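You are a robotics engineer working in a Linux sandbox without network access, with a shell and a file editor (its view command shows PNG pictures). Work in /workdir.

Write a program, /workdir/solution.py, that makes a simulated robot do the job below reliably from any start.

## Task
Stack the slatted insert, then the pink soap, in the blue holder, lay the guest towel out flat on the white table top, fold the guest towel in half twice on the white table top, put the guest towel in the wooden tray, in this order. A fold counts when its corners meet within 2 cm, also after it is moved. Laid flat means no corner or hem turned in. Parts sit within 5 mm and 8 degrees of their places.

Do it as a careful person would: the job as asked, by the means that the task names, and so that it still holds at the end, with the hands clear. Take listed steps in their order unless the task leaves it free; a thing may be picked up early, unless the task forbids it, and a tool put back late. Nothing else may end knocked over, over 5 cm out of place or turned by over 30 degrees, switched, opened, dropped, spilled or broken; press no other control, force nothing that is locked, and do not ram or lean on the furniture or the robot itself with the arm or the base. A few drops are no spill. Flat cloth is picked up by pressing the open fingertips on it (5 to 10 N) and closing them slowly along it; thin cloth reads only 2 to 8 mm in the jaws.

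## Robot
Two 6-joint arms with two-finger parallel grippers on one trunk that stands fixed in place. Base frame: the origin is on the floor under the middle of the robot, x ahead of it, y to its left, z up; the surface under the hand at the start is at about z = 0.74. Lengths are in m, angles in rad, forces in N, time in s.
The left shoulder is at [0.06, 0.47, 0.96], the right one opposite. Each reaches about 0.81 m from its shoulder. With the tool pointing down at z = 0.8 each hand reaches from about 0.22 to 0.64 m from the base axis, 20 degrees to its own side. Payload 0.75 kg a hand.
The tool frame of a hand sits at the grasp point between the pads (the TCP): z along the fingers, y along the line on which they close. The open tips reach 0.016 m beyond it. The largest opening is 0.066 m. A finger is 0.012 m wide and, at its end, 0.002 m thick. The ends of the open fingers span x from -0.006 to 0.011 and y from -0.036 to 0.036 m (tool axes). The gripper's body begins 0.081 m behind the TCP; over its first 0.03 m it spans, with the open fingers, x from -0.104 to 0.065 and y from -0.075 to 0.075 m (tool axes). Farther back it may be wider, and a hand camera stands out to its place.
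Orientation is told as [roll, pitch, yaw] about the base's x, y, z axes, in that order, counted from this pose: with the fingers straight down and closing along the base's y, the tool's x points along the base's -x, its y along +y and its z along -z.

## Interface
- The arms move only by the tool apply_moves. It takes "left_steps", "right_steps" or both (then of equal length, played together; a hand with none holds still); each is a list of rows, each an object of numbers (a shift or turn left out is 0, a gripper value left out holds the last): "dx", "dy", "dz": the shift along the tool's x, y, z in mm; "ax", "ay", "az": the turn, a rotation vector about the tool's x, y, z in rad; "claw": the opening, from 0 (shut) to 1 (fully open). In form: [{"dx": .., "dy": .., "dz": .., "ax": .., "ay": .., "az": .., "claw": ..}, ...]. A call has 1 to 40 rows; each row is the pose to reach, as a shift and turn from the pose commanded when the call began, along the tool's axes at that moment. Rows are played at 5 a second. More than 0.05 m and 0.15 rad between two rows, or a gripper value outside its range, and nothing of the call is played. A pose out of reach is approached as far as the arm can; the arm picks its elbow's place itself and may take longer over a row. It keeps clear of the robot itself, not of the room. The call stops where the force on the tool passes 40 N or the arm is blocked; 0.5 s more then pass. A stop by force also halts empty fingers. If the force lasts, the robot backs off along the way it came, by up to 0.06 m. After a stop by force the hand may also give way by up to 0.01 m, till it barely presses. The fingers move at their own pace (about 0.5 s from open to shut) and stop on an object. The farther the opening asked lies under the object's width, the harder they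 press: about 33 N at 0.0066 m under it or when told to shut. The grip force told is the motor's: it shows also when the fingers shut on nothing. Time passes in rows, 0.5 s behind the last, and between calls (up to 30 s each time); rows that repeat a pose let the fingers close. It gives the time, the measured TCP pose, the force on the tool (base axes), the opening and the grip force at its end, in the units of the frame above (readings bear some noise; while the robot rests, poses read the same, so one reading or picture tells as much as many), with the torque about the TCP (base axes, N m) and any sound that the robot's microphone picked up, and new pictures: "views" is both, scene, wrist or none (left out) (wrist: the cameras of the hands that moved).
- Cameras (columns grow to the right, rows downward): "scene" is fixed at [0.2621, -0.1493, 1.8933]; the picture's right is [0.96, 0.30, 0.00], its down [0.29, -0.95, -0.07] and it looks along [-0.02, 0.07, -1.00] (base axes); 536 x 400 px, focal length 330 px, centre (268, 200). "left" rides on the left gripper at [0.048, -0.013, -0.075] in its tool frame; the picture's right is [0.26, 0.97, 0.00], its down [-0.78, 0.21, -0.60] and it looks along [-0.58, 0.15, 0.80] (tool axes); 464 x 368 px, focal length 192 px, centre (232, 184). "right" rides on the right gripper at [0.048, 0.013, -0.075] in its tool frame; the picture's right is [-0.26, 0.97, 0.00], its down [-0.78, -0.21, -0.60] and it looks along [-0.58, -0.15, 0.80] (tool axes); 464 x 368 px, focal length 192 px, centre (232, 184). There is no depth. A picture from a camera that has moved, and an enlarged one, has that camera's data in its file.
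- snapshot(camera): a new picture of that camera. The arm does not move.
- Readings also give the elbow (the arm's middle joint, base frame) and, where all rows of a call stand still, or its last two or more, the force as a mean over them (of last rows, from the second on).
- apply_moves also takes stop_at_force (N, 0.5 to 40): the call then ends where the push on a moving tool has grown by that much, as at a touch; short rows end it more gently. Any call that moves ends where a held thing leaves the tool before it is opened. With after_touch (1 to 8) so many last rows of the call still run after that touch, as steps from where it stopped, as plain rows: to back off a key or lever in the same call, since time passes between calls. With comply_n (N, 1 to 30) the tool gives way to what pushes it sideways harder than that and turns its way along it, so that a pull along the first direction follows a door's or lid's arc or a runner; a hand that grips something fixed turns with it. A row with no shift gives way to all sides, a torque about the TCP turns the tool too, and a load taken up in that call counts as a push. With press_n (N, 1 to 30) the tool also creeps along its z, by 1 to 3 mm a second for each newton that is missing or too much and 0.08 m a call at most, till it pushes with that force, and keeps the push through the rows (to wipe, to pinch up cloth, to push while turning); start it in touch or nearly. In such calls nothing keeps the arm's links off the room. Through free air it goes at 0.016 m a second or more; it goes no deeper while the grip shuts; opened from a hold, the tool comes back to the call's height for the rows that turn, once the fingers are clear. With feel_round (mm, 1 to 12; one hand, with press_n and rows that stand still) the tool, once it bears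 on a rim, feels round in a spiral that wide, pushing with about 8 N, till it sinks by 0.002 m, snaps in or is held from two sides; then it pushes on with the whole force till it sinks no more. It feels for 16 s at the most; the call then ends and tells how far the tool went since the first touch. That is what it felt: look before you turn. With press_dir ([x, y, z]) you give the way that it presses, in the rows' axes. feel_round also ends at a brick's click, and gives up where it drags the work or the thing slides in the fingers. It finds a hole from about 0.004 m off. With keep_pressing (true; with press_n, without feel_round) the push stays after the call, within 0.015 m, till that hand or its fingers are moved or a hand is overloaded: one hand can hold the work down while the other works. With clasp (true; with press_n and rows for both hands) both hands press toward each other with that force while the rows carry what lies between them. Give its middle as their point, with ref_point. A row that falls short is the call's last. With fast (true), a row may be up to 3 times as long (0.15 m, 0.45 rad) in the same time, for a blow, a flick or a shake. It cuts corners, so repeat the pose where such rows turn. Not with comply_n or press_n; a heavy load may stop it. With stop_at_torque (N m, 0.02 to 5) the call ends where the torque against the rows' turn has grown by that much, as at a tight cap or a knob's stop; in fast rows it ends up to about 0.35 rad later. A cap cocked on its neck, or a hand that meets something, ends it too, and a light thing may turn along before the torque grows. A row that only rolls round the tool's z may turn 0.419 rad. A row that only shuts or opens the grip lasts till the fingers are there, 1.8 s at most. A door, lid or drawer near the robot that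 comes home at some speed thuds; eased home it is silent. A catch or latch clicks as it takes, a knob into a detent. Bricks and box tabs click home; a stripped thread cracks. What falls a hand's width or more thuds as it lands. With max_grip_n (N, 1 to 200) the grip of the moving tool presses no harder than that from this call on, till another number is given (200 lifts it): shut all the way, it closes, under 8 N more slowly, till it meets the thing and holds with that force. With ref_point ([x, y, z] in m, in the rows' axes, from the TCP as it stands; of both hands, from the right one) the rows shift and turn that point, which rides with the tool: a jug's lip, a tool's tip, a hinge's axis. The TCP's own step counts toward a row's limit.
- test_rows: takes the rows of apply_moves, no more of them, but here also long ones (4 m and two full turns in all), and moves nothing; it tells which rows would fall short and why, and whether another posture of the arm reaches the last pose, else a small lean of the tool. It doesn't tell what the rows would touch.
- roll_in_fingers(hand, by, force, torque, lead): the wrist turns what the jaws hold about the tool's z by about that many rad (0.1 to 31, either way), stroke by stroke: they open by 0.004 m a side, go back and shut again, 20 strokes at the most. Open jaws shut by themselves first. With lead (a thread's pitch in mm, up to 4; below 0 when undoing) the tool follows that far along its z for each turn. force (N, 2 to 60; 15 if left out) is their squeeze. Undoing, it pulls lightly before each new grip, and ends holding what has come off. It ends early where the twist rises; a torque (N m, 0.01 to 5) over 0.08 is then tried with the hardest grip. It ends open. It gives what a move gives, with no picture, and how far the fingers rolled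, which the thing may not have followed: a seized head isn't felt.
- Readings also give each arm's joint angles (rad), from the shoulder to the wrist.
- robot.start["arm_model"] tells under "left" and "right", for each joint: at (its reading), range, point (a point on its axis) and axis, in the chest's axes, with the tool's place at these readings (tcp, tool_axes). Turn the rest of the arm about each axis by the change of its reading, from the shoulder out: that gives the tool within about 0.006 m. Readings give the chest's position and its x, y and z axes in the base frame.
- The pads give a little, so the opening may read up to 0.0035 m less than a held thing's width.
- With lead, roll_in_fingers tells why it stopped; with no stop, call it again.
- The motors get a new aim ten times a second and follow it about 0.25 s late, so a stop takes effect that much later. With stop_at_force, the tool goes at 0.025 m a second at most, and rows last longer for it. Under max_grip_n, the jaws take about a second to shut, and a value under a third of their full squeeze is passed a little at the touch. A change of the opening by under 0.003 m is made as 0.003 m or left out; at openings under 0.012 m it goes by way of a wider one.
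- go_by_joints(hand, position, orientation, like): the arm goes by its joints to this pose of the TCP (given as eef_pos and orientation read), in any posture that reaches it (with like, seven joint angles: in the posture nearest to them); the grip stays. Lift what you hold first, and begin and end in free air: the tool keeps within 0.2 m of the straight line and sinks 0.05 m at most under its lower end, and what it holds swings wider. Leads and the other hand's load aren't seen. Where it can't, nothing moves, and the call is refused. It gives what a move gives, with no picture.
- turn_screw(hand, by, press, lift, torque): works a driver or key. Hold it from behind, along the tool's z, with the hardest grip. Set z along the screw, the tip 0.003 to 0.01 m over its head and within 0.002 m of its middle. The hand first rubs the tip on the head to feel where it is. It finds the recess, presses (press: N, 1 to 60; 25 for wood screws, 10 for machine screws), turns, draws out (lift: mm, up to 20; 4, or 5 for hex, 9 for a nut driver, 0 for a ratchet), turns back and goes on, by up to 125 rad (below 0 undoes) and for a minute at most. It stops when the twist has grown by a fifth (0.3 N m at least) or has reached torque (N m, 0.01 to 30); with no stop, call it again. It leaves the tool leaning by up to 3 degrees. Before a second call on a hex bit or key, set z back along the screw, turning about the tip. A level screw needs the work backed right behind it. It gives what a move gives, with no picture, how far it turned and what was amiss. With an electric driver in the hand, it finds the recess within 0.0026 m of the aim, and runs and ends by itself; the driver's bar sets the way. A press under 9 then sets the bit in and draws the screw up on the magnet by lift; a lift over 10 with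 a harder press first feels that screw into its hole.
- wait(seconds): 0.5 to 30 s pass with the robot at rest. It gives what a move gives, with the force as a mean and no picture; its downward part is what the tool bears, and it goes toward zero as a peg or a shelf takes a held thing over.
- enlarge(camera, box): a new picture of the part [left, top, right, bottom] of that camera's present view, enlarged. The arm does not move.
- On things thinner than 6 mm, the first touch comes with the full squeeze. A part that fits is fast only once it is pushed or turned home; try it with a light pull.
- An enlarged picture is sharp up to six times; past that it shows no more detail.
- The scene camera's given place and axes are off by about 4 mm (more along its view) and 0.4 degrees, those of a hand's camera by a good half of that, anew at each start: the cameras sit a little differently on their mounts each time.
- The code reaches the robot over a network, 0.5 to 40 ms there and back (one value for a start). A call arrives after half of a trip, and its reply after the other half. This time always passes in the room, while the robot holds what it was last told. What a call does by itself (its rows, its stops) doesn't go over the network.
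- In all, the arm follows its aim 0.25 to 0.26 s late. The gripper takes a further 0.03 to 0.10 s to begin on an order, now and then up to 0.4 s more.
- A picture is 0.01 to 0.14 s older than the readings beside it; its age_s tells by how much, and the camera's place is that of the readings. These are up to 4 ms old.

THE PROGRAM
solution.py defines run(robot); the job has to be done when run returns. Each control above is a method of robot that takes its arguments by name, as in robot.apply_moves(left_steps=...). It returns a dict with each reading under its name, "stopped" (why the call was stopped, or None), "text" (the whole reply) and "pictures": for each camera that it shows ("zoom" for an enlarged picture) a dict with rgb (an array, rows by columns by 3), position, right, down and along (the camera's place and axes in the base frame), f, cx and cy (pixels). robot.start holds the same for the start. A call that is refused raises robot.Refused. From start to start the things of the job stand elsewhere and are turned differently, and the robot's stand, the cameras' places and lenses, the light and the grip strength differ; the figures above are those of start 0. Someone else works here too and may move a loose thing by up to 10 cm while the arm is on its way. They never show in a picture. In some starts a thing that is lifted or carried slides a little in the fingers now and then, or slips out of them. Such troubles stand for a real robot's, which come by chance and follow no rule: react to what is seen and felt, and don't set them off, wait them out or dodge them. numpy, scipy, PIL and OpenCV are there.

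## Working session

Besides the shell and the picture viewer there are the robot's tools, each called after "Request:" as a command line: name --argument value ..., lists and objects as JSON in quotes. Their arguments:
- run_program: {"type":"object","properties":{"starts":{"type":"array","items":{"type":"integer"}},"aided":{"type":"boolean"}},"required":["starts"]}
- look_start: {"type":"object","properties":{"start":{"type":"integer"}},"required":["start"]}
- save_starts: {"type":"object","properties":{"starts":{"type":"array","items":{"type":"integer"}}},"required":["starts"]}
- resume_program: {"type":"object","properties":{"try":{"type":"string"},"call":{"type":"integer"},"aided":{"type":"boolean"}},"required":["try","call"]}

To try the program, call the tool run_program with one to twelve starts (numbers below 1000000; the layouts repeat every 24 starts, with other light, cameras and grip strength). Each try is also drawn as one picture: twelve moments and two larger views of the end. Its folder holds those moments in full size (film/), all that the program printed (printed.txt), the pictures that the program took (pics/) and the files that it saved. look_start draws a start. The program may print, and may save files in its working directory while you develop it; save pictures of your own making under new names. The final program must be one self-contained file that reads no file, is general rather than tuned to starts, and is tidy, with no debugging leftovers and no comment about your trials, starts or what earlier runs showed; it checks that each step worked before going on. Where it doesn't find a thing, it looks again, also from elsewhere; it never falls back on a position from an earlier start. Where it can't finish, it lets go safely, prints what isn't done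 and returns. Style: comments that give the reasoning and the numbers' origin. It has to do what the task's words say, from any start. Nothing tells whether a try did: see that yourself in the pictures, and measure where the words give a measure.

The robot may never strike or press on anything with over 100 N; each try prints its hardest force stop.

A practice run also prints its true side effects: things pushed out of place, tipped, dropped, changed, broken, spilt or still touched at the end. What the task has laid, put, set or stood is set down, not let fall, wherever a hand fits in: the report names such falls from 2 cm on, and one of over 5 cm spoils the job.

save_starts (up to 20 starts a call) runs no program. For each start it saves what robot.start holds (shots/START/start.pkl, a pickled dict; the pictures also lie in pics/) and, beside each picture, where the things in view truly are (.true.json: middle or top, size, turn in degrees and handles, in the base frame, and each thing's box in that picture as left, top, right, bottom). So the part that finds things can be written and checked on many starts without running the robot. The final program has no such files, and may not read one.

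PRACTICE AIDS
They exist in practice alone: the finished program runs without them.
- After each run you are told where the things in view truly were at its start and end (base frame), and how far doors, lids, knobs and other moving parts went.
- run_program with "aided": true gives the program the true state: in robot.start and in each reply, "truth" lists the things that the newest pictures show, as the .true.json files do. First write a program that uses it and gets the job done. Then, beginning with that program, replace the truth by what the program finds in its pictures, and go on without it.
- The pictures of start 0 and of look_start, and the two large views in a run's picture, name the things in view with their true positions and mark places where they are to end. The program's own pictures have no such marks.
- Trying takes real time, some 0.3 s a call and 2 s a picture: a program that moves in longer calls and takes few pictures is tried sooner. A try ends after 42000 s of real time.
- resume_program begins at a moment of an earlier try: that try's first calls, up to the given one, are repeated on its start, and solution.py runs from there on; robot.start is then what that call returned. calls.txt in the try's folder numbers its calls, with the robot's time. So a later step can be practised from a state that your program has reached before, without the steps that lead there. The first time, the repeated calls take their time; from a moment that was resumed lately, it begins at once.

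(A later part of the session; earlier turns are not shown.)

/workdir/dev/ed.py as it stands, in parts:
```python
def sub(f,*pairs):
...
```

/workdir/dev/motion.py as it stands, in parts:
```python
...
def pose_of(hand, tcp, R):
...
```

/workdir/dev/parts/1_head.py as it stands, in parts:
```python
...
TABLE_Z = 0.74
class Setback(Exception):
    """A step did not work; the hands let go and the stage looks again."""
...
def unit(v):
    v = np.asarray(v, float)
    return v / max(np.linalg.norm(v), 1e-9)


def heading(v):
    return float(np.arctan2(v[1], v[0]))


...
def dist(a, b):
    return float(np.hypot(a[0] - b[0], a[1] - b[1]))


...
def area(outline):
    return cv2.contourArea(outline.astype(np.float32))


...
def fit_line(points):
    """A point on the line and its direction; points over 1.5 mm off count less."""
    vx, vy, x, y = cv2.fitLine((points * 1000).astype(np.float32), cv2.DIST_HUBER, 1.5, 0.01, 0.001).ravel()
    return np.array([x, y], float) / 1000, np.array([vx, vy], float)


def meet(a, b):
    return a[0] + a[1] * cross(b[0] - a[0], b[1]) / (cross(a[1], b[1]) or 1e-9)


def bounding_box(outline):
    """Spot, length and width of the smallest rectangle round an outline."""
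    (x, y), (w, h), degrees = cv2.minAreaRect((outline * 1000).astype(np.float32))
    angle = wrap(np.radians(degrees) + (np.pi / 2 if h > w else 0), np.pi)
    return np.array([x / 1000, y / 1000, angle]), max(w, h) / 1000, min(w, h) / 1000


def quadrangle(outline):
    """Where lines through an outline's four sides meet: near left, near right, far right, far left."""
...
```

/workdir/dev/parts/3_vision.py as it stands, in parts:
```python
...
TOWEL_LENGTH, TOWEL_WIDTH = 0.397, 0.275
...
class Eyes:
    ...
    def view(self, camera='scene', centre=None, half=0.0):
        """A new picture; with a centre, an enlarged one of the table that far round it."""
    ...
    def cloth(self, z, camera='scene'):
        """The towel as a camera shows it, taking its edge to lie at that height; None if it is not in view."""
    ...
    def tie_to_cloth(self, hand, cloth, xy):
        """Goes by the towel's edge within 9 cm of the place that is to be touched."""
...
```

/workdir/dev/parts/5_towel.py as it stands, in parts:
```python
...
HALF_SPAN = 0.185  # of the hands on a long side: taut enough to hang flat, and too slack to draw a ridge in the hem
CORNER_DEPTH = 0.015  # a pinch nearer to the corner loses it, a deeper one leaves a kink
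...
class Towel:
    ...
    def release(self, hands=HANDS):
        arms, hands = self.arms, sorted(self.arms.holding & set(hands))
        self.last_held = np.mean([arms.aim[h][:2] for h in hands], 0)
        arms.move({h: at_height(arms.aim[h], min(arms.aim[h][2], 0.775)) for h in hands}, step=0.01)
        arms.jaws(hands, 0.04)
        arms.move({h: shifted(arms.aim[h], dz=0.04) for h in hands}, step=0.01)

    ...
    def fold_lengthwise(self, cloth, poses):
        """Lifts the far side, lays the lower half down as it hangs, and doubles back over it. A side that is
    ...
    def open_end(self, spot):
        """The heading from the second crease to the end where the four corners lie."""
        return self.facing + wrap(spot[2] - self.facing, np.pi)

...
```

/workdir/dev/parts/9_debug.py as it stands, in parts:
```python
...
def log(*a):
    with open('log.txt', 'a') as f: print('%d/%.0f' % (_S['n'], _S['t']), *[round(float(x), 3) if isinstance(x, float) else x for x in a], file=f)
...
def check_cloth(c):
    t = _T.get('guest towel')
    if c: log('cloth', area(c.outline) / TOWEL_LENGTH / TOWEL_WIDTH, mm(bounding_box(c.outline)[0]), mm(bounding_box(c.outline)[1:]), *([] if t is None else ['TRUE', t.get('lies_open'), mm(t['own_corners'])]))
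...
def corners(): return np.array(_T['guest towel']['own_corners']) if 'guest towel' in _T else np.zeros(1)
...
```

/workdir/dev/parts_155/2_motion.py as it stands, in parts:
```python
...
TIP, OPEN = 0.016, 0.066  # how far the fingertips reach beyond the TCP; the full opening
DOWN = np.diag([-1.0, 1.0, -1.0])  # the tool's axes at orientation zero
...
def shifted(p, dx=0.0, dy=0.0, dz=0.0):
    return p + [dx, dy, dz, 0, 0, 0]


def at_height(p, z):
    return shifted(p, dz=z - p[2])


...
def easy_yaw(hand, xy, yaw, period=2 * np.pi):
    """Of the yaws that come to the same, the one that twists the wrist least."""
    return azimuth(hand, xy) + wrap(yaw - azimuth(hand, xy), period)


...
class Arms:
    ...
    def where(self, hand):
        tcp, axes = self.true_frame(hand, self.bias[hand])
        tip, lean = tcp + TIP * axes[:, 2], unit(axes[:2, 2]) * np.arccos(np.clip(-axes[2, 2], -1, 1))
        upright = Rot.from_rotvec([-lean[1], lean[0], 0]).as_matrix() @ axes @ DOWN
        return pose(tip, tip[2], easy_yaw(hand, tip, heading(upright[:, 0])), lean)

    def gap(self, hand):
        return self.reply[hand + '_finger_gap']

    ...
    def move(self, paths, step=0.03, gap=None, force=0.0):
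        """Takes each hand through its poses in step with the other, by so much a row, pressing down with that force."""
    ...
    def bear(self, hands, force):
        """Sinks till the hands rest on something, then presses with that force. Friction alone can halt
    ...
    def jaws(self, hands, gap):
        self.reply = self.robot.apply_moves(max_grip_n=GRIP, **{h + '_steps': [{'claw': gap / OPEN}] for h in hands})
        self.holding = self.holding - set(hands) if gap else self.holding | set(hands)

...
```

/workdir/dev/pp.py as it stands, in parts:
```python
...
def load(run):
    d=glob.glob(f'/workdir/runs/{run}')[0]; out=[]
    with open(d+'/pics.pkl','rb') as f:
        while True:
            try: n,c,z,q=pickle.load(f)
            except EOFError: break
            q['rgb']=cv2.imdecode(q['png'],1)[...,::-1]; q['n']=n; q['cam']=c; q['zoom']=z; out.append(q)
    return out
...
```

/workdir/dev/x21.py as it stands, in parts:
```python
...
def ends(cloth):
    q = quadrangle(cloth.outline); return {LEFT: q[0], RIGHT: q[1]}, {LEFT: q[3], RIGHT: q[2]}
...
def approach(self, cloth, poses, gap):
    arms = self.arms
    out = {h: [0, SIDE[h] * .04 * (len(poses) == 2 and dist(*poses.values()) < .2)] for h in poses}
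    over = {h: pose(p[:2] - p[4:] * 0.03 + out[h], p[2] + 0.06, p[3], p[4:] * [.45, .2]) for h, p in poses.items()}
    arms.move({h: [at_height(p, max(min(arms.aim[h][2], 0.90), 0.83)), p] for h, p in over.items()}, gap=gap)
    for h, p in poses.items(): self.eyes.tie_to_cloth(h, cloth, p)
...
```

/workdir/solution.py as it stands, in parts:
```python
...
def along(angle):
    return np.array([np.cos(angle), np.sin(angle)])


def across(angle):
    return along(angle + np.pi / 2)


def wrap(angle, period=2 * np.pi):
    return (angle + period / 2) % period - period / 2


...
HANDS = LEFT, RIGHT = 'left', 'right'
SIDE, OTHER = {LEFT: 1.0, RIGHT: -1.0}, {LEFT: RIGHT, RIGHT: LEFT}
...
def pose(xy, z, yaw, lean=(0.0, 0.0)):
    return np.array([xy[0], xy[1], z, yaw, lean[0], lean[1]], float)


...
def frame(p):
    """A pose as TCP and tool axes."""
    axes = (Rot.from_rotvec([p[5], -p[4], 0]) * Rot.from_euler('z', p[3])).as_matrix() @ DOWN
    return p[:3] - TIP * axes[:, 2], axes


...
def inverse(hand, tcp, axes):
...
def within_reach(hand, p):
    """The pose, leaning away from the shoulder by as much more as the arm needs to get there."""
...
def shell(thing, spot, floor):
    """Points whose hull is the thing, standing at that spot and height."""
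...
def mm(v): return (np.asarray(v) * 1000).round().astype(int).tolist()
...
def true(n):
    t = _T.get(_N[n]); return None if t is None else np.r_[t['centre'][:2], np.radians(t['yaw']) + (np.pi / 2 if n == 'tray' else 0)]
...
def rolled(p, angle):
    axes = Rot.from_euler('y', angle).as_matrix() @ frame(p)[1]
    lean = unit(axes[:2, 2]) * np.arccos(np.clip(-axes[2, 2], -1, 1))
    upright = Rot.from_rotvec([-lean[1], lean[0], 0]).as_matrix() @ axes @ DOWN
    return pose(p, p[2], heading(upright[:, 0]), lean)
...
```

```bash
cd /workdir; cat dev/ed.py dev/sm.py dev/lo.sh dev/lg.sh dev/build.py
```

```text
def sub(f,*pairs):
    import glob
    f=glob.glob(f'/workdir/dev/parts/{f}_*.py')[0]; s=open(f).read()
    for a,b in zip(pairs[::2],pairs[1::2]):
        if '…' in a:
            p,q=a.split('…'); assert s.count(p)==1,(s.count(p),p); i=s.index(p); j=s.index(q,i+len(p)) if q else len(s); s=s[:i]+b+s[j:]
        else:
            assert s.count(a)==1,(s.count(a),a); s=s.replace(a,b)
    open(f,'w').write(s)
"sm.py run-prefix... : one short block per try"
import sys,glob,re
for a in sys.argv[1:]:
  for d in sorted(glob.glob(f'/workdir/runs/{a}*'),key=lambda d:(d.split('_start')[0],int(d.split('start')[1]))):
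    L=open(d+'/log.txt').read().splitlines(); o=[]
    for l in L:
        n=l.split('/')[0]; t=re.sub(r', ',',',l.split(' ',1)[1].strip())
        if t.startswith('FOLD1'): o.append(n+':F1'+''.join('(%s,%s)'%m for m in re.findall(r'\[(-?\d+),(-?\d+),',t)))
        elif t.startswith('REL'): o.append(n+':Q'+t.split()[-1])
        elif t.startswith('SETBACK'): o.append(n+':!'+t[8:].replace('the ','').replace('move stopped: stopped in ','')[:44])
        elif t.startswith('!!') and 'None' in t[:16]: o.append(n+':reach')
        elif t.startswith('reanchor'): o.append(n+':anch')
        elif t.startswith(('carry','slide')): o.append(t[0]+t.split()[1][0])
        elif t.startswith('span'): o.append('D')
        elif t.startswith('sides'): o.append('.')
        elif t.startswith('nip'): o.append('n'+t.split()[1])
        elif t.startswith('push'): o.append('push')
        elif t.startswith('NOTE'): o.append(t[5:])
    P=[p for p in open(d+'/printed.txt').read().splitlines() if not p.startswith('Setback')]
    print('*',d.split('/')[-1].replace('_start','s'),L[-1].split()[0],' '.join(o).replace('. ','.'),'|',' '.join(P[-2:]).replace(', ',','))
#!/bin/bash
cd /workdir; for d in $(ls runs | tail -$1); do echo -n "${d/_start/s} "; dev/lg.sh $d "survey|sees|peek|cloth|sides|tie|bear|pinch \(|extent|creep| low | end |lower|${2:-zzz}" 110 | cut -d' ' -f2- | sed -E 's/^!! (.)[a-z]+ None .*(robot.s body|posture|reach).*/!\1 \2/' | uniq | tr '\n' ';' | sed -E "s/REL 2 \[[-0-9,]+\]/Q/g; s/FOLD1 right/F/g; s/ left//g; s/['{}]//g; s/: /=/g"; echo; done
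#!/bin/bash
# lg.sh run [exclude] [width]: towel part of a log
f=$(ls /workdir/runs/$1/log.txt)
(grep -q 'sees tray' $f && sed -n '/sees tray/,$p' $f || cat $f) | grep -v -E "${2:-tie . True|sees|sides|pinch \(|survey scene t|pair}" | sed -E 's/, /,/g; s/\],\[/ /g; s/  +/ /g' | cut -c1-${3:-170}
import sys,glob,re
final=len(sys.argv)>1 and sys.argv[1]=='final'
src='\n\n'.join(open(f).read() for f in sorted(glob.glob('/workdir/dev/parts/[1-8]_*.py')))
if final: src=''.join(l for l in src.splitlines(True) if not l.rstrip().endswith('#D'))
else:
    src+='\n\n'+open('/workdir/dev/parts/9_debug.py').read()
    for f in sys.argv[1:]: src+='\n\n'+open(f).read()
open('/workdir/solution.py','w').write(src); compile(src,'s','exec'); print(len(src.splitlines()),'lines')
```

```bash
cd /workdir; cat > dev/t30.py <<'E'
import sys,json,glob; sys.path.insert(0,'/workdir')
from solution import *
for s in range(24):
    T={}
    for f in glob.glob(f'/workdir/shots/{s}/pics/*.true.json'):
        d=json.load(open(f)); d=d if isinstance(d,list) else d.get('things',d)
        for t in d: T[t['name']]=t
    t=T.get('wooden tray'); h=T.get('soap holder')
    o=[s]
    if t:
        sp=np.r_[t['centre'][:2], wrap(np.radians(t['yaw'])+np.pi/2,np.pi)]; sh=shell('tray',sp,0); o+=['tray',mm(sp),'max',mm(sh[np.argmax(sh[:,1]),:2])]
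    if h: o+=['holder',mm(h['centre'][:2])]
    print(*o)
E
python3 dev/t30.py | sed 's/, /,/g'
```

```text
0 tray [375,-436,140] max [509,-321] holder [478,130]
1 tray [477,-329,-454] max [378,-177] holder [607,377]
2 tray [482,-442,105] max [620,-332] holder [513,-71]
3 tray [564,-248,-297] max [443,-113] holder [629,221]
4 holder [519,141]
5 tray [496,-392,436] max [598,-242] holder [702,304]
6 tray [433,-378,17] max [580,-280] holder [526,171]
7 holder [510,126]
8 holder [545,161]
9 tray [440,-329,-349] max [326,-188] holder [679,233]
10 tray [397,-250,454] max [496,-98] holder [489,285]
11 tray [440,-353,349] max [554,-212] holder [538,247]
12 tray [426,-445,227] max [550,-319] holder [527,110]
13 tray [465,-288,-332] max [348,-149] holder [483,244]
14 tray [513,-262,-454] max [414,-110] holder [572,233]
15 tray [497,-204,209] max [623,-80] holder [584,303]
16 tray [560,-362,-349] max [446,-221] holder [637,107]
17 tray [469,-241,-17] max [322,-143] holder [505,113]
18 tray [536,-340,-157] max [404,-223] holder [678,416]
19 tray [382,-276,192] max [510,-154] holder [489,213]
20 holder [612,218]
21 tray [530,-307,-52] max [386,-204] holder [702,215]
22 tray [478,-364,-401] max [371,-218] holder [525,-18]
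23 tray [408,-452,-35] max [263,-352] holder [467,173]
```

```bash
cd /workdir; cat > dev/t31.py <<'E'
import sys; sys.path.insert(0,'/workdir')
from solution import *
def q(h,p):
    w=within_reach(h,p); j=inverse(h,*frame(w)); return '%.2f/%.1f%s'%(j[4],j[3],'' if np.allclose(w,p) else '(+%.2f)'%np.linalg.norm(w-p))
for toe,pit,lean in ((1.4,.16,.68),(1.57,.1,.68),(1.57,.16,.68),(1.5,.13,.6),(1.4,.16,.5)):
  for yc,way in ((0,0),(.03,0),(0,.1),(0,-.1)):
    def on(h,x,z,roll=0,extra=0):
        d=(.023,.02,.7,.4) if h==LEFT else (.028,.018,toe,lean); yaw=way-SIDE[h]*d[2]
        p=rolled(pose([x,yc+SIDE[h]*.05+way*(x-.48)],z,yaw,along(yaw)*d[3]),roll if h==LEFT else roll-pit); p[5]-=.3*extra*(1 if h==LEFT else -.3); return p
    S=[(.308,.743),(.30,.87),(.24,.915,.1),(.31,.895,.42,.5),(.39,.85,.72,.85),(.478,.785,.85,1),(.52,.80,.68,.8),(.52,.85,.42,.5)]
    for h in (HANDS if toe==1.4 and lean==.68 else (RIGHT,)): print(toe,pit,lean,yc,way,h[0],*[q(h,on(h,*s)) for s in S])
E
python3 dev/t31.py
```

```text
1.4 0.16 0.68 0 0 l 0.35/0.5 0.67/0.3 0.84/0.1 0.92/-0.4 1.24/-0.7 1.43/-0.8(+0.10) 1.28/-0.7(+0.17) 1.30/-0.4(+0.03)
1.4 0.16 0.68 0 0 r 0.30/2.6 0.18/1.0 0.31/0.5 0.70/0.9 1.08/1.0 1.36/0.9 1.31/0.9(+0.02) 1.09/0.8
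1.4 0.16 0.68 0.03 0 l 0.29/0.5 0.62/0.3 0.80/0.1 0.90/-0.4 1.23/-0.7 1.52/-0.7(+0.02) 1.37/-0.6(+0.10) 1.30/-0.4
1.4 0.16 0.68 0.03 0 r 0.24/2.5 0.18/0.7 0.32/0.4 0.69/0.9 1.08/1.0 1.35/1.0(+0.02) 1.22/0.9(+0.10) 1.11/0.7
1.4 0.16 0.68 0 0.1 l 0.43/0.5 0.73/0.3 0.91/0.2 0.94/-0.4 1.24/-0.7 1.42/-0.8(+0.10) 1.29/-0.6(+0.16) 1.31/-0.4(+0.02)
1.4 0.16 0.68 0 0.1 r 0.34/2.3 0.28/1.1 0.39/0.7 0.79/1.0 1.16/1.0 1.44/1.0 1.31/0.9(+0.08) 1.18/0.8
1.4 0.16 0.68 0 -0.1 l 0.28/0.4 0.61/0.2 0.78/0.1 0.91/-0.5 1.24/-0.7 1.44/-0.8(+0.10) 1.28/-0.7(+0.19) 1.29/-0.5(+0.05)
1.4 0.16 0.68 0 -0.1 r 0.27/2.9 0.10/0.5 0.27/0.2 0.62/0.9 1.01/1.0 1.29/0.9 1.25/0.8 1.00/0.7
1.57 0.1 0.68 0 0 r 0.36/1.8 0.41/1.0 0.50/0.8 0.90/1.0 1.26/1.0 1.48/1.0(+0.07) 1.34/1.0(+0.16) 1.33/0.8
1.57 0.1 0.68 0.03 0 r 0.32/1.7 0.40/0.9 0.49/0.7 0.88/1.0 1.25/1.0 1.39/1.1(+0.16) 1.25/1.1(+0.25) 1.26/0.8(+0.06)
1.57 0.1 0.68 0 0.1 r 0.42/1.7 0.51/1.0 0.59/0.9 0.98/1.0 1.34/1.0 1.49/1.1(+0.13) 1.34/1.1(+0.24) 1.35/0.8(+0.05)
1.57 0.1 0.68 0 -0.1 r 0.29/2.1 0.31/0.9 0.42/0.6 0.81/1.0 1.19/1.0 1.47/1.0(+0.01) 1.34/0.9(+0.09) 1.23/0.8
1.57 0.16 0.68 0 0 r 0.33/2.0 0.34/1.0 0.44/0.7 0.84/1.0 1.21/1.0 1.47/1.0(+0.03) 1.33/1.0(+0.11) 1.25/0.8
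1.57 0.16 0.68 0.03 0 r 0.28/1.9 0.34/0.9 0.44/0.7 0.82/1.0 1.20/1.0 1.38/1.1(+0.11) 1.24/1.0(+0.20) 1.25/0.8(+0.02)
1.57 0.16 0.68 0 0.1 r 0.39/1.8 0.44/1.0 0.53/0.8 0.93/1.0 1.28/1.0 1.48/1.1(+0.09) 1.33/1.0(+0.19) 1.34/0.8(+0.01)
1.57 0.16 0.68 0 -0.1 r 0.27/2.3 0.24/0.9 0.36/0.6 0.75/0.9 1.13/1.0 1.42/1.0 1.33/0.9(+0.05) 1.15/0.8
1.5 0.13 0.6 0 0 r 0.22/1.8 0.35/0.6 0.49/0.5 0.86/0.8 1.24/0.9 1.46/0.9(+0.08) 1.32/0.9(+0.15) 1.30/0.7
1.5 0.13 0.6 0.03 0 r 0.19/1.6 0.37/0.5 0.50/0.4 0.85/0.8 1.24/0.9 1.37/1.0(+0.16) 1.22/1.0(+0.24) 1.24/0.7(+0.06)
1.5 0.13 0.6 0 0.1 r 0.29/1.6 0.43/0.7 0.55/0.6 0.93/0.9 1.30/0.9 1.47/1.0(+0.13) 1.32/1.0(+0.22) 1.33/0.7(+0.04)
1.5 0.13 0.6 0 -0.1 r 0.15/2.1 0.29/0.4 0.45/0.3 0.79/0.8 1.17/0.9 1.45/0.9(+0.03) 1.32/0.8(+0.10) 1.21/0.7
1.4 0.16 0.5 0 0 r 0.07/1.2 0.38/0.2 0.55/0.2 0.86/0.6 1.23/0.8 1.44/0.8(+0.10) 1.30/0.8(+0.16) 1.30/0.6
1.4 0.16 0.5 0.03 0 r 0.10/0.5 0.42/0.1 0.58/0.1 0.86/0.6 1.25/0.8 1.34/0.9(+0.18) 1.20/0.8(+0.25) 1.22/0.6(+0.07)
1.4 0.16 0.5 0 0.1 r 0.14/1.3 0.41/0.3 0.57/0.3 0.91/0.7 1.28/0.8 1.45/0.9(+0.13) 1.29/0.8(+0.21) 1.31/0.6(+0.04)
1.4 0.16 0.5 0 -0.1 r 0.03/-0.1 0.37/-0.0 0.55/0.0 0.82/0.6 1.19/0.7 1.43/0.8(+0.07) 1.30/0.7(+0.12) 1.22/0.5
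```

```bash
cd /workdir; cat > dev/t31.py <<'E'
import sys; sys.path.insert(0,'/workdir')
from solution import *
def q(h,p):
    w=within_reach(h,p); j=inverse(h,*frame(w)); return '%.2f/%.1f%s'%(j[4],j[3],'' if np.allclose(w,p) else '(+%.2f)'%np.linalg.norm(w-p))
for lean,back in ((.45,.22),(.3,.22),(.2,.26),(.1,.28)):
  for c,end in (((.52,.07),0),((.52,.10),.1),((.51,.10),-.1),((.50,.17),.2),((.51,.13),-.2)):
    print(lean,back,c,end,*[q(LEFT,pose(c-along(end-b)*back,.752,end-b,along(end-b)*lean)) for b in np.linspace(1.2,.55,4)])
print('tray')
for t in ([375,-436,140],[477,-329,-454],[564,-248,-297],[397,-250,454],[408,-452,-35],[382,-276,192],[440,-329,-349],[560,-362,-349],[496,-392,436]):
    t=np.array(t)/1000; end=t[2]; c=t[:2]+along(end)*.1+across(end)*.07
    print(mm(t),*[q(RIGHT,pose(c-along(end-b)*.17,.787,end-b,along(end-b)*l)) for b,l in np.linspace((.45,.45),(.95,.2),4)])
E
python3 dev/t31.py| sed 's/, /,/g'
```

```text
0.45 0.22 (0.52,0.07) 0 0.45/-0.9 0.24/-1.2 0.05/-1.6 0.15/1.3
0.45 0.22 (0.52,0.1) 0.1 0.38/-1.0 0.18/-1.5 0.05/2.9 0.20/1.4
0.45 0.22 (0.51,0.1) -0.1 0.56/-0.8 0.35/-1.1 0.16/-1.6 0.07/2.6
0.45 0.22 (0.5,0.17) 0.2 0.35/-1.3 0.21/-2.1 0.17/2.9 0.24/1.8
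0.45 0.22 (0.51,0.13) -0.2 0.69/-0.7 0.48/-1.0 0.28/-1.4 0.13/-2.3
0.3 0.22 (0.52,0.07) 0 0.51/-0.5 0.35/-0.4 0.25/-0.1 0.29/0.3
0.3 0.22 (0.52,0.1) 0.1 0.43/-0.5 0.28/-0.4 0.21/0.0 0.29/0.4
0.3 0.22 (0.51,0.1) -0.1 0.58/-0.5 0.40/-0.5 0.25/-0.4 0.19/0.1
0.3 0.22 (0.5,0.17) 0.2 0.34/-0.7 0.17/-0.7 0.10/0.2 0.22/0.7
0.3 0.22 (0.51,0.13) -0.2 0.68/-0.5 0.49/-0.5 0.31/-0.6 0.18/-0.3
0.2 0.26 (0.52,0.07) 0 0.54/-0.3 0.40/-0.3 0.33/-0.1 0.36/0.2
0.2 0.26 (0.52,0.1) 0.1 0.47/-0.3 0.34/-0.2 0.29/0.0 0.35/0.3
0.2 0.26 (0.51,0.1) -0.1 0.60/-0.3 0.44/-0.3 0.31/-0.2 0.28/0.1
0.2 0.26 (0.5,0.17) 0.2 0.37/-0.4 0.23/-0.4 0.18/0.1 0.27/0.4
0.2 0.26 (0.51,0.13) -0.2 0.69/-0.3 0.51/-0.4 0.36/-0.4 0.25/-0.2
0.1 0.28 (0.52,0.07) 0 0.60/-0.1 0.49/-0.1 0.44/-0.0 0.46/0.1
0.1 0.28 (0.52,0.1) 0.1 0.53/-0.1 0.44/-0.1 0.40/0.0 0.44/0.1
0.1 0.28 (0.51,0.1) -0.1 0.64/-0.1 0.50/-0.1 0.41/-0.1 0.39/0.0
0.1 0.28 (0.5,0.17) 0.2 0.43/-0.2 0.33/-0.1 0.30/0.0 0.35/0.2
0.1 0.28 (0.51,0.13) -0.2 0.71/-0.1 0.56/-0.2 0.43/-0.1 0.36/-0.1
tray
[375,-436,140] 0.53/-0.9 0.62/-0.7 0.71/-0.4 0.79/-0.3
[477,-329,-454] 1.18/-0.5 1.35/-0.4 1.43/-0.3(+0.05) 1.30/-0.2(+0.18)
[564,-248,-297] 1.25/-0.5(+0.12) 1.10/-0.5(+0.33) 0.93/-0.4(+0.50) 0.76/-0.3(+0.65)
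[397,-250,454] 0.63/-0.8 0.76/-0.5 0.89/-0.4 1.00/-0.2
[408,-452,-35] 0.59/-0.8 0.70/-0.6 0.80/-0.4 0.89/-0.3
[382,-276,192] 0.77/-0.7 0.89/-0.5 1.00/-0.3 1.09/-0.2
[440,-329,-349] 1.05/-0.5 1.18/-0.4 1.31/-0.3 1.44/-0.2
[560,-362,-349] 1.14/-0.5 1.38/-0.4(+0.01) 1.24/-0.3(+0.19) 1.09/-0.2(+0.34)
[496,-392,436] 0.35/-0.9 0.52/-0.6 0.68/-0.4 0.82/-0.3
```

```bash
cd /workdir/dev; cp -r parts parts_ctx11; cat > e.py <<'E'
from ed import sub
sub(2,'''def step_between(a, b):''','''def pose_of(tip, axes):
    lean = unit(axes[:2, 2]) * np.arccos(np.clip(-axes[2, 2], -1, 1))
    upright = Rot.from_rotvec([-lean[1], lean[0], 0]).as_matrix() @ axes @ DOWN
    return pose(tip, tip[2], heading(upright[:, 0]), lean)


def rolled(p, angle):
    """The pose, turned about the base's y through the fingertips."""
    return pose_of(p, Rot.from_euler('y', angle).as_matrix() @ frame(p)[1])


def step_between(a, b):''',
'''        tip, lean = tcp + TIP…    def gap''','''        p = pose_of(tcp + TIP * axes[:, 2], axes)
        return pose(p, p[2], easy_yaw(hand, p, p[3]), p[4:])

''')
sub(5,'''CORNER_DEPTH = 0.015  # a pinch nearer to the corner loses it, a deeper one leaves a kink
''','''CORNER_DEPTH = 0.015  # a pinch nearer to the corner loses it, a deeper one leaves a kink
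RETRIES = (0.0, 0.005, -0.003, 0.010)  # added to a pinch's depth after so many misses, as the same pinch would miss again
# The holds on the end of the once folded towel: how far in from the end and from the side, how far turned inward, how far
# leaning forward, and how far rolled. The left hand closes across the two free corners, which binds them into one cone.
# A cone in the crease would stay as a ridge, so the right hand closes along it, with its near finger the lower.
Hold = namedtuple('Hold', 'ahead inward toe lean roll')
END_HOLDS = {LEFT: Hold(0.023, 0.020, 0.7, 0.4, 0.0), RIGHT: Hold(0.028, 0.018, 1.55, 0.68, -0.14)}
''',
'''        self.middle = max(shell…        self.near =''','''        beside_tray = shell('tray', self.tray, 0)[:, 1].max() + 0.03
        self.middle = max(beside_tray + TOWEL_LENGTH / 2, 0.0)  # y of the flat towel
        self.lane = max(beside_tray + TOWEL_WIDTH / 4 + 0.01, 0.0)  # y of the strip, once it is turned along x
''',
'''        self.folds = self.attempts = 0
        self.facing = 0.0  # about where the open end of the twice folded towel points
''','''        self.folds = self.attempts = self.misses = 0
        self.facing = 0.0  # about where the folded towel points, with its first crease on the right
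''',
'''        """Whether a holder at that spot would…    def sight_tray''','''        """Whether a holder at that spot would be in the way: of the turned strip, of the
        fingers round the flat towel, or of the towel drawn to the left."""
        x, y, _ = shell('holder', holder, 0).min(0) + slack
        return x < (0.71 if y < self.lane + 0.10 else self.near + 0.33 if y < self.middle + 0.26 else 0.52)

''',
'''along(tip.inward) * CORNER_DEPTH''','''along(tip.inward) * (CORNER_DEPTH + RETRIES[self.misses % 4])''',
'''    def approach(self…    def abreast''','''    def approach(self, cloth, poses, gap, apart=0.0):
        """Ties the hands to the cloth from above: a camera that leans far sees the edge too glancingly."""
        arms = self.arms
        over = {h: pose(p[:2] - p[4:] * 0.03 + [0, apart * SIDE[h]], p[2] + 0.06, p[3], p[4:] * [0.45, 0.2]) for h, p in poses.items()}
        arms.move({h: [at_height(p, max(min(arms.aim[h][2], 0.90), 0.83)), p] for h, p in over.items()}, gap=gap)
        for h, p in poses.items():
            self.eyes.tie_to_cloth(h, cloth, p)

    def pinch(self, cloth, poses, layers=1):
        """Presses the open fingertips down, closes them, and makes sure that they hold cloth. A second
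        layer comes along only with the full opening and a press that keeps it from sliding under the first."""
        arms, (gap, force, apart) = self.arms, (0.059, 6.0, 0.0) if layers == 1 else (OPEN, 10.0, 0.04)
        self.approach(cloth, poses, gap, apart)
        arms.move({h: shifted(p, dz=0.03) for h, p in poses.items()}, step=0.015)
        arms.move({h: shifted(p, dz=0.007 + 0.011 * np.linalg.norm(p[4:])) for h, p in poses.items()}, step=0.005)
        arms.bear(poses, force)
        log('  pinch', *[(h[0], mm(p), mm(arms.where(h) - p)[:3], arms.reply[h + '_contact_force'][2]) for h, p in poses.items()])  #D
        arms.jaws(poses, 0.0)
        arms.move({h: shifted(arms.aim[h], dz=0.02 * layers) for h in poses}, step=0.01)
        log('  gaps', mm([arms.gap(h) * 10 for h in poses]))  #D
        if layers == 2: self.eyes.view(LEFT); log('NOTE', 'g%d/%d' % tuple(mm([arms.gap(h) * 10 for h in poses])) + 'z%d' % mm(np.sort(corners()[..., -1].ravel())[-2:][0]))  #D
        self.misses += 1
        if any(arms.gap(h) < 0.0015 for h in poses):
            raise Setback('the pinch did not take the cloth')
        self.misses = 0

''',
'''        arms, toe = self.arms, 1.9
''','''        arms, toe, half = self.arms, 1.9, HALF_SPAN + 0.007  # any slacker, the strip comes out bowed
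''',
'''for x, z in path], toe)
        for stages''','''for x, z in path], toe, half)
        for stages''',
'''            middle = (lower[LEFT][1] + lower[RIGHT][1]) / 2…    def shove''','''            # The upper layer will be the inner one of the second fold, and have 2 cm to spare
            # at the end that is turned over. Laid 8 mm to the right, it shares that out between both ends.
            middle = (lower[LEFT][1] + lower[RIGHT][1]) / 2 - 0.008
            arms.move({h: [pose([lower[h][0] + x - 0.003 * SIDE[h], middle + half * SIDE[h]], z, -toe * SIDE[h]) for x, z in stages]
                       for h in HANDS}, step=0.015)
        self.release()
        self.folds, self.facing = 1, -np.pi / 2

    def wheel(self, cloth, goal):
        """Slides and turns the strip under 3 N from the fingertips of both hands. They stand evenly about its
        middle, or it would bend, and draw a little apart; it turns first and nears the tray last."""
        arms, spot = self.arms, self.spot_of(cloth)
        back = max(spot[0] + 0.11 * np.cos(spot[2]) - 0.60, 0)  # as far ahead as the right hand gets

        def on_strip(hand, done, z):
            s, side = spot + (goal - spot) * [done, done ** 2, done], SIDE[hand]
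            lean = 0.3 if hand == LEFT else 0.7 + s[2] / 4
            return pose(s[:2] - along(s[2]) * (back + side * (0.11 + 0.006 * done)), z, s[2] + 0.8 - 0.6 * side, along(-0.9 * side) * lean)

        self.approach(cloth, {h: on_strip(h, 0, TABLE_Z + 0.010) for h in HANDS}, 0.012)
        arms.move({h: on_strip(h, 0, TABLE_Z + 0.018) for h in HANDS}, step=0.008)
        arms.bear(HANDS, 3.0)
        self.facing = (spot[2] + goal[2]) / 2  # near enough, wherever the move may stop
        arms.move({h: [on_strip(h, k / 6, arms.aim[h][2]) for k in range(1, 7)] for h in HANDS}, step=0.01, force=3.0)
        arms.move({h: shifted(arms.aim[h], dz=0.05) for h in HANDS}, step=0.015)

    def far_end(self, z):
        """The strip's far left corner and its heading. The hems are wavy, so the heading is taken from the crease."""
        drawn = self.eyes.cloth(z)
        check_cloth(drawn)  #D
        if drawn is None:
            raise Setback('the strip does not show')
        outline = drawn.outline[drawn.outline[:, 0] > drawn.outline[:, 0].max() - 0.15]
        crease = outline[(outline[:, 1] < outline[:, 1].mean()) & (outline[:, 0] < outline[:, 0].max() - 0.03)]
        if len(crease) < 20 or outline[:, 0].max() > 0.57:
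            raise Setback('the strip has not come along')
        way = wrap(heading(fit_line(crease)[1]), np.pi)
        u, v = outline @ along(way), outline @ across(way)
        left = v[u > u.max() - 0.05].max()
        return along(way) * np.median(u[np.argsort(abs(v - left + 0.05))[:30]]) + across(way) * left, way

    def fold_across(self, cloth):
        """Lifts the strip's near end by both corners, draws it back till the hands reach the far end too,
        and turns it over like a page, the hands rolling along with the cloth."""
        arms, (near_left, near_right, far_right, far_left) = self.arms, quadrangle(cloth.outline)
        end, way = {LEFT: near_left, RIGHT: near_right}, heading(far_left + far_right - near_left - near_right)
        deeper = RETRIES[self.misses % 4] / 2

        def at(hand, ahead, z, turned=0.0, wider=0.0):
            hold, side = END_HOLDS[hand], SIDE[hand]
            xy, yaw = end[hand] + along(way) * ahead + across(way) * side * (wider - hold.inward), way - side * hold.toe
            p = rolled(pose(xy, z, yaw, along(yaw) * hold.lean), hold.roll + 0.85 * turned)
            return p - [0, 0, 0, 0, 0, (0.1 + 0.2 * side) * turned]  # fingers that point inward let the corners fall outward

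        self.pinch(cloth, {h: at(h, END_HOLDS[h].ahead + deeper, TABLE_Z + 0.003) for h in HANDS}, layers=2)
        arms.move({h: [at(h, 0.02, 0.87), at(h, 0.24 - near_left[0], 0.915, 0.1)] for h in HANDS}, step=0.02)
        corner, way = self.far_end(cloth.z)
        log('  end', mm(corner), way, mm([arms.gap(h) * 10 for h in HANDS]))  #D
        end = {LEFT: corner + across(way) * 0.009, RIGHT: corner + across(way) * (0.002 - dist(near_left, near_right))}
        # Let go 42 mm short and a little to the left, the pleats spring open and the end lands on the other.
        arms.move({h: [at(h, -0.21, 0.895, 0.5), at(h, -0.13, 0.85, 0.85), at(h, -0.042 - deeper, 0.785, 1.0)] for h in HANDS}, step=0.02)
        arms.jaws(HANDS, 0.04)
        self.folds, self.facing = 2, 0.0
        arms.move({h: [at(h, 0, 0.80, 0.8, 0.01), at(h, 0, 0.85, 0.5, 0.03)] for h in HANDS}, step=0.012)

''',
'''        arms, spot = self.arms, bounding_box(cloth.outline)[0]
        turn = wrap(goal[2] - self.open_end(spot))''','''        arms, spot = self.arms, self.spot_of(cloth)
        turn = wrap(goal[2] - spot[2])''',
'''    def open_end(self…    def corner_spread''','''    def spot_of(self, cloth):
        """The folded towel's middle, and its heading towards the end where the four corners are to meet."""
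        spot = bounding_box(cloth.outline)[0]
        return np.r_[spot[:2], self.facing + wrap(spot[2] - self.facing, np.pi)]

''',
'''end, sights = self.open_end(spot), []''','''end, sights = self.spot_of(cloth)[2], []''',
'''(LEFT, 0.22, 0.012, [(1.2, 0.45), (0.55, 0.45)]))''','''(LEFT, 0.25, 0.009, [(1.2, 0.3), (0.55, 0.15)]))''',
'''        spot = bounding_box(cloth.outline)[0]
        free = self.open_end(spot) + 0.6 if self.folds == 2 else 1.0
''','''        spot = self.spot_of(cloth)
        free = spot[2] + (0.6 if self.folds == 2 else 2.6)
''',
'''        if self.folds == 1:
            self.fold_across…        else:
            self.spread''','''        spot, goal = self.spot_of(cloth), np.array([0.48, self.lane, 0.0])
        if self.folds == 1 and dist(spot, goal) < 0.03 and abs(spot[2]) < 0.12:
            self.fold_across(cloth)
        elif self.folds == 1:
            self.wheel(cloth, goal)
        elif poses:
            self.fold_lengthwise(cloth, poses)
''',
'''spot, axis = bounding_box(cloth.outline)[0], wrap''','''spot, axis = self.spot_of(cloth), wrap''',
'''abs(wrap(self.open_end(spot) - start[2]))''','''abs(wrap(spot[2] - start[2]))''',
'''    if folds == 1 and not all(0.126''','''    log('  size', folds, mm([length, width]), mm(ends), area(cloth.outline) / length / width)  #D
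    if folds == 1 and not all(0.126''',
'''all(0.126 < end < 0.145 for''','''all(0.126 < end < 0.150 for''','''(0.416, 0.155)''','''(0.420, 0.160)''')
sub(6,"towel.step, 80)","towel.step, 25)")
sub(9,"if c.ndim < 2 or tag == 0: return","if c.ndim < 2 or tag == 0 or (tag == 1 and np.ptp(c[:, 0]) > .2): return")
E
python3 e.py && cd .. && python3 dev/build.py; grep -n open_end dev/parts/*
```

```text
1513 lines
dev/parts/5_towel.py:450:        end, ahead = self.open_end(spot), 0.015  # the open end drags more, so the grip is that much nearer to it
```

```bash
cd /workdir; sed -i 's/end, ahead = self.open_end(spot), 0.015/end, ahead = self.spot_of(cloth)[2], 0.015/' dev/parts/5_towel.py; python3 dev/build.py
```

```text
1513 lines
```

Request:
run_program --starts '[48,51,65,66]' --aided true

```text
start 48: the program ran to its end; ended at 512 s after 370 calls; force stops 0; side effects: none; picture: runs/245_start48/film.png
truly, at the start (base frame, m): soap holder middle [0.478, 0.13, 0.748], turned -152.0 degrees; slatted insert middle [0.543, 0.296, 0.748], turned 73.0 degrees; guest soap middle [0.577, 0.018, 0.753], turned -148.0 degrees; guest towel middle [0.325, 0.183, 0.761], its own corners [[0.334, 0.283, 0.743], [0.277, 0.161, 0.743], [0.27, 0.124, 0.796], [0.417, 0.272, 0.743]], 27% lying open; white table top top [0.52, -0.12, 0.74], turned -90.0 degrees; towel tray top [0.375, -0.436, 0.746], turned -82.0 degrees; wooden tray middle [0.375, -0.436, 0.751], turned -82.0 degrees
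truly, at the end (base frame, m): soap holder middle [0.472, 0.135, 0.748], turned -158.0 degrees; slatted insert middle [0.474, 0.137, 0.754], turned 22.0 degrees; guest soap middle [0.474, 0.135, 0.776], turned -158.0 degrees; guest towel middle [0.378, -0.443, 0.758], its own corners [[0.453, -0.362, 0.774], [0.462, -0.367, 0.749], [0.463, -0.367, 0.755], [0.466, -0.362, 0.76]], 26% lying open; white table top top [0.52, -0.12, 0.74], turned -90.0 degrees; towel tray top [0.375, -0.436, 0.746], turned -82.0 degrees; wooden tray middle [0.375, -0.436, 0.751], turned -82.0 degrees
t482 insert [2, 17] z0.754 soap [2, 0] z0.776
t512 insert [3, 0] z0.754 soap [2, 0] z0.776
Done.

start 51: the program ran to its end; ended at 1367 s after 908 calls; force stops 0; side effects: none; picture: runs/245_start51/film.png
truly, at the start (base frame, m): soap holder middle [0.629, 0.221, 0.748], turned -28.0 degrees; slatted insert middle [0.513, 0.506, 0.748], turned 166.0 degrees; guest soap middle [0.664, 0.379, 0.753], turned 119.0 degrees; guest towel middle [0.306, 0.349, 0.761], its own corners [[0.305, 0.44, 0.743], [0.262, 0.318, 0.743], [0.317, 0.212, 0.743], [0.381, 0.451, 0.743]], 28% lying open; white table top top [0.57, 0.03, 0.74], turned -90.0 degrees; towel tray top [0.564, -0.248, 0.746], turned -107.0 degrees
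truly, at the end (base frame, m): soap holder middle [0.637, 0.229, 0.748], turned -23.0 degrees; slatted insert middle [0.637, 0.227, 0.754], turned 157.0 degrees; guest soap middle [0.635, 0.229, 0.776], turned 157.0 degrees; guest towel middle [0.377, 0.349, 0.752], its own corners [[0.472, 0.3, 0.751], [0.457, 0.26, 0.743], [0.433, 0.267, 0.743], [0.478, 0.372, 0.743]], 31% lying open; white table top top [0.57, 0.03, 0.74], turned -90.0 degrees; towel tray top [0.564, -0.248, 0.746], turned -107.0 degrees
Setback: the jaws did not close on the holder
t1333 insert [3, 0] z0.754 soap [3, 0] z0.776
t1364 insert [2, 0] z0.754 soap [2, 0] z0.776
Not done: the towel laid out, folded twice and in the tray

start 65: the program ran to its end; ended at 609 s after 440 calls; force stops 0; side effects: none; picture: runs/245_start65/film.png
truly, at the start (base frame, m): soap holder middle [0.505, 0.113, 0.748], turned 142.0 degrees; slatted insert middle [0.553, 0.29, 0.748], turned -156.0 degrees; guest soap middle [0.676, 0.141, 0.753], turned 91.0 degrees; guest towel middle [0.349, 0.366, 0.76], its own corners [[0.339, 0.466, 0.743], [0.307, 0.335, 0.743], [0.301, 0.24, 0.758], [0.431, 0.479, 0.743]], 29% lying open; white table top top [0.57, 0.03, 0.74], turned -90.0 degrees; towel tray top [0.469, -0.241, 0.746], turned -91.0 degrees; wooden tray middle [0.469, -0.241, 0.751], turned -91.0 degrees
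truly, at the end (base frame, m): soap holder middle [0.514, 0.118, 0.748], turned 150.0 degrees; slatted insert middle [0.515, 0.115, 0.754], turned 149.0 degrees; guest soap middle [0.514, 0.117, 0.776], turned 149.0 degrees; guest towel middle [0.465, -0.246, 0.758], its own corners [[0.565, -0.185, 0.757], [0.565, -0.182, 0.763], [0.552, -0.184, 0.773], [0.562, -0.188, 0.749]], 26% lying open; white table top top [0.57, 0.03, 0.74], turned -90.0 degrees; towel tray top [0.469, -0.241, 0.746], turned -91.0 degrees
Setback: the jaws did not close on the insert
t579 insert [3, 0] z0.754 soap [1, 0] z0.776
t607 insert [3, 17] z0.754 soap [1, 17] z0.776
Done.

start 66: the program ran to its end; ended at 981 s after 699 calls; force stops 1, the hardest at 59 N; side effects: none; picture: runs/245_start66/film.png
truly, at the start (base frame, m): soap holder middle [0.678, 0.416, 0.748], turned -29.0 degrees; slatted insert middle [0.546, 0.459, 0.748], turned -128.0 degrees; guest soap middle [0.574, 0.293, 0.753], turned -2.0 degrees; guest towel middle [0.373, 0.266, 0.761], its own corners [[0.387, 0.364, 0.743], [0.324, 0.246, 0.743], [0.308, 0.224, 0.784], [0.485, 0.346, 0.743]], 26% lying open; white table top top [0.62, -0.02, 0.74], turned -90.0 degrees; towel tray top [0.536, -0.34, 0.746], turned -99.0 degrees
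truly, at the end (base frame, m): soap holder middle [0.676, 0.428, 0.748], turned -21.0 degrees; slatted insert middle [0.677, 0.428, 0.754], turned -21.0 degrees; guest soap middle [0.675, 0.428, 0.776], turned -20.0 degrees; guest towel middle [0.372, 0.374, 0.757], its own corners [[0.323, 0.279, 0.753], [0.352, 0.264, 0.744], [0.352, 0.285, 0.752], [0.315, 0.264, 0.766]], 26% lying open; white table top top [0.62, -0.02, 0.74], turned -90.0 degrees; towel tray top [0.536, -0.34, 0.746], turned -99.0 degrees
Setback: the jaws did not close on the soap
Setback: the pinch did not take the cloth
Setback: the pinch did not take the cloth
Setback: the pinch did not take the cloth
Setback: the pinch did not take the cloth
Setback: the pinch did not take the cloth
Setback: the pinch did not take the cloth
Setback: the strip has not come along
Setback: the pinch did not take the cloth
Setback: the pinch did not take the cloth
Setback: the pinch did not take the cloth
Setback: the pinch did not take the cloth
Setback: the pinch did not take the cloth
t949 insert [1, 0] z0.754 soap [1, 0] z0.776
t979 insert [1, 0] z0.754 soap [1, 17] z0.776
Not done: the towel laid out, folded twice and in the tray
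```

```bash
cd /workdir; python3 dev/sm.py 245
```

```text
* 245s48 370/512 ch ci ss cs .D .D ...247:F1(0,-1)(11,-14) .g54/124z784 .286:Q14 M4=14 n11.6 n10.0 .338:Q13 M4=14 push | t512 insert [3,0] z0.754 soap [2,0] z0.776 Done.
* 245s51 905/1364 sh ch 36:!jaws did not close on holder ch ci ci ci ci ci ci ss cs cs .D ....428:F1(-6,-3)(-7,-11) .g76/56z786 .465:Q14 .480:Q14 M4=14 n11.0 n8.6 .529:Q32 REDO .D .D .D .D .D .D .D .D ...781:F1(4,-2)(6,-6) .g56/86z781 .819:Q19 .836:Q18 M4=19 REDO .D .D push | t1364 insert [2,0] z0.754 soap [2,0] z0.776 Not done: the towel laid out,folded twice and in the tray
* 245s65 438/607 ch ci ci 74:!jaws did not close on insert ss cs cs .D .D ...305:F1(8,-3)(17,-13) .g61/68z786 .343:Q12 .359:Q12 M4=12 n11.6 n9.5 .408:Q13 M4=7 push | t607 insert [3,17] z0.754 soap [1,17] z0.776 Done.
* 245s66 697/979 sh ci ci cs 92:!jaws did not close on soap cs .D .D .D .D .D .D ..325:F1(-1,2)(6,-10) .g65/0z788 354:!pinch did not take cloth .g61/0z781 375:!pinch did not take cloth .g87/0z796 396:!pinch did not take cloth ..g80/0z800 432:!pinch did not take cloth .g84/0z797 452:!pinch did not take cloth .g84/0z801 473:!pinch did not take cloth .491:reach 492:reach 494:reach g68/547z770 496:reach 498:!strip has not come along .519:reach 520:reach g65/0z794 523:!pinch did not take cloth ..g76/0z803 559:!pinch did not take cloth .g68/0z802 580:!pinch did not take cloth .g80/0z801 601:!pinch did not take cloth .g103/182z802 .634:Q28 M? REDO .662:!pinch did not take cloth .D push | t979 insert [1,0] z0.754 soap [1,17] z0.776 Not done: the towel laid out,folded twice and in the tray
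```

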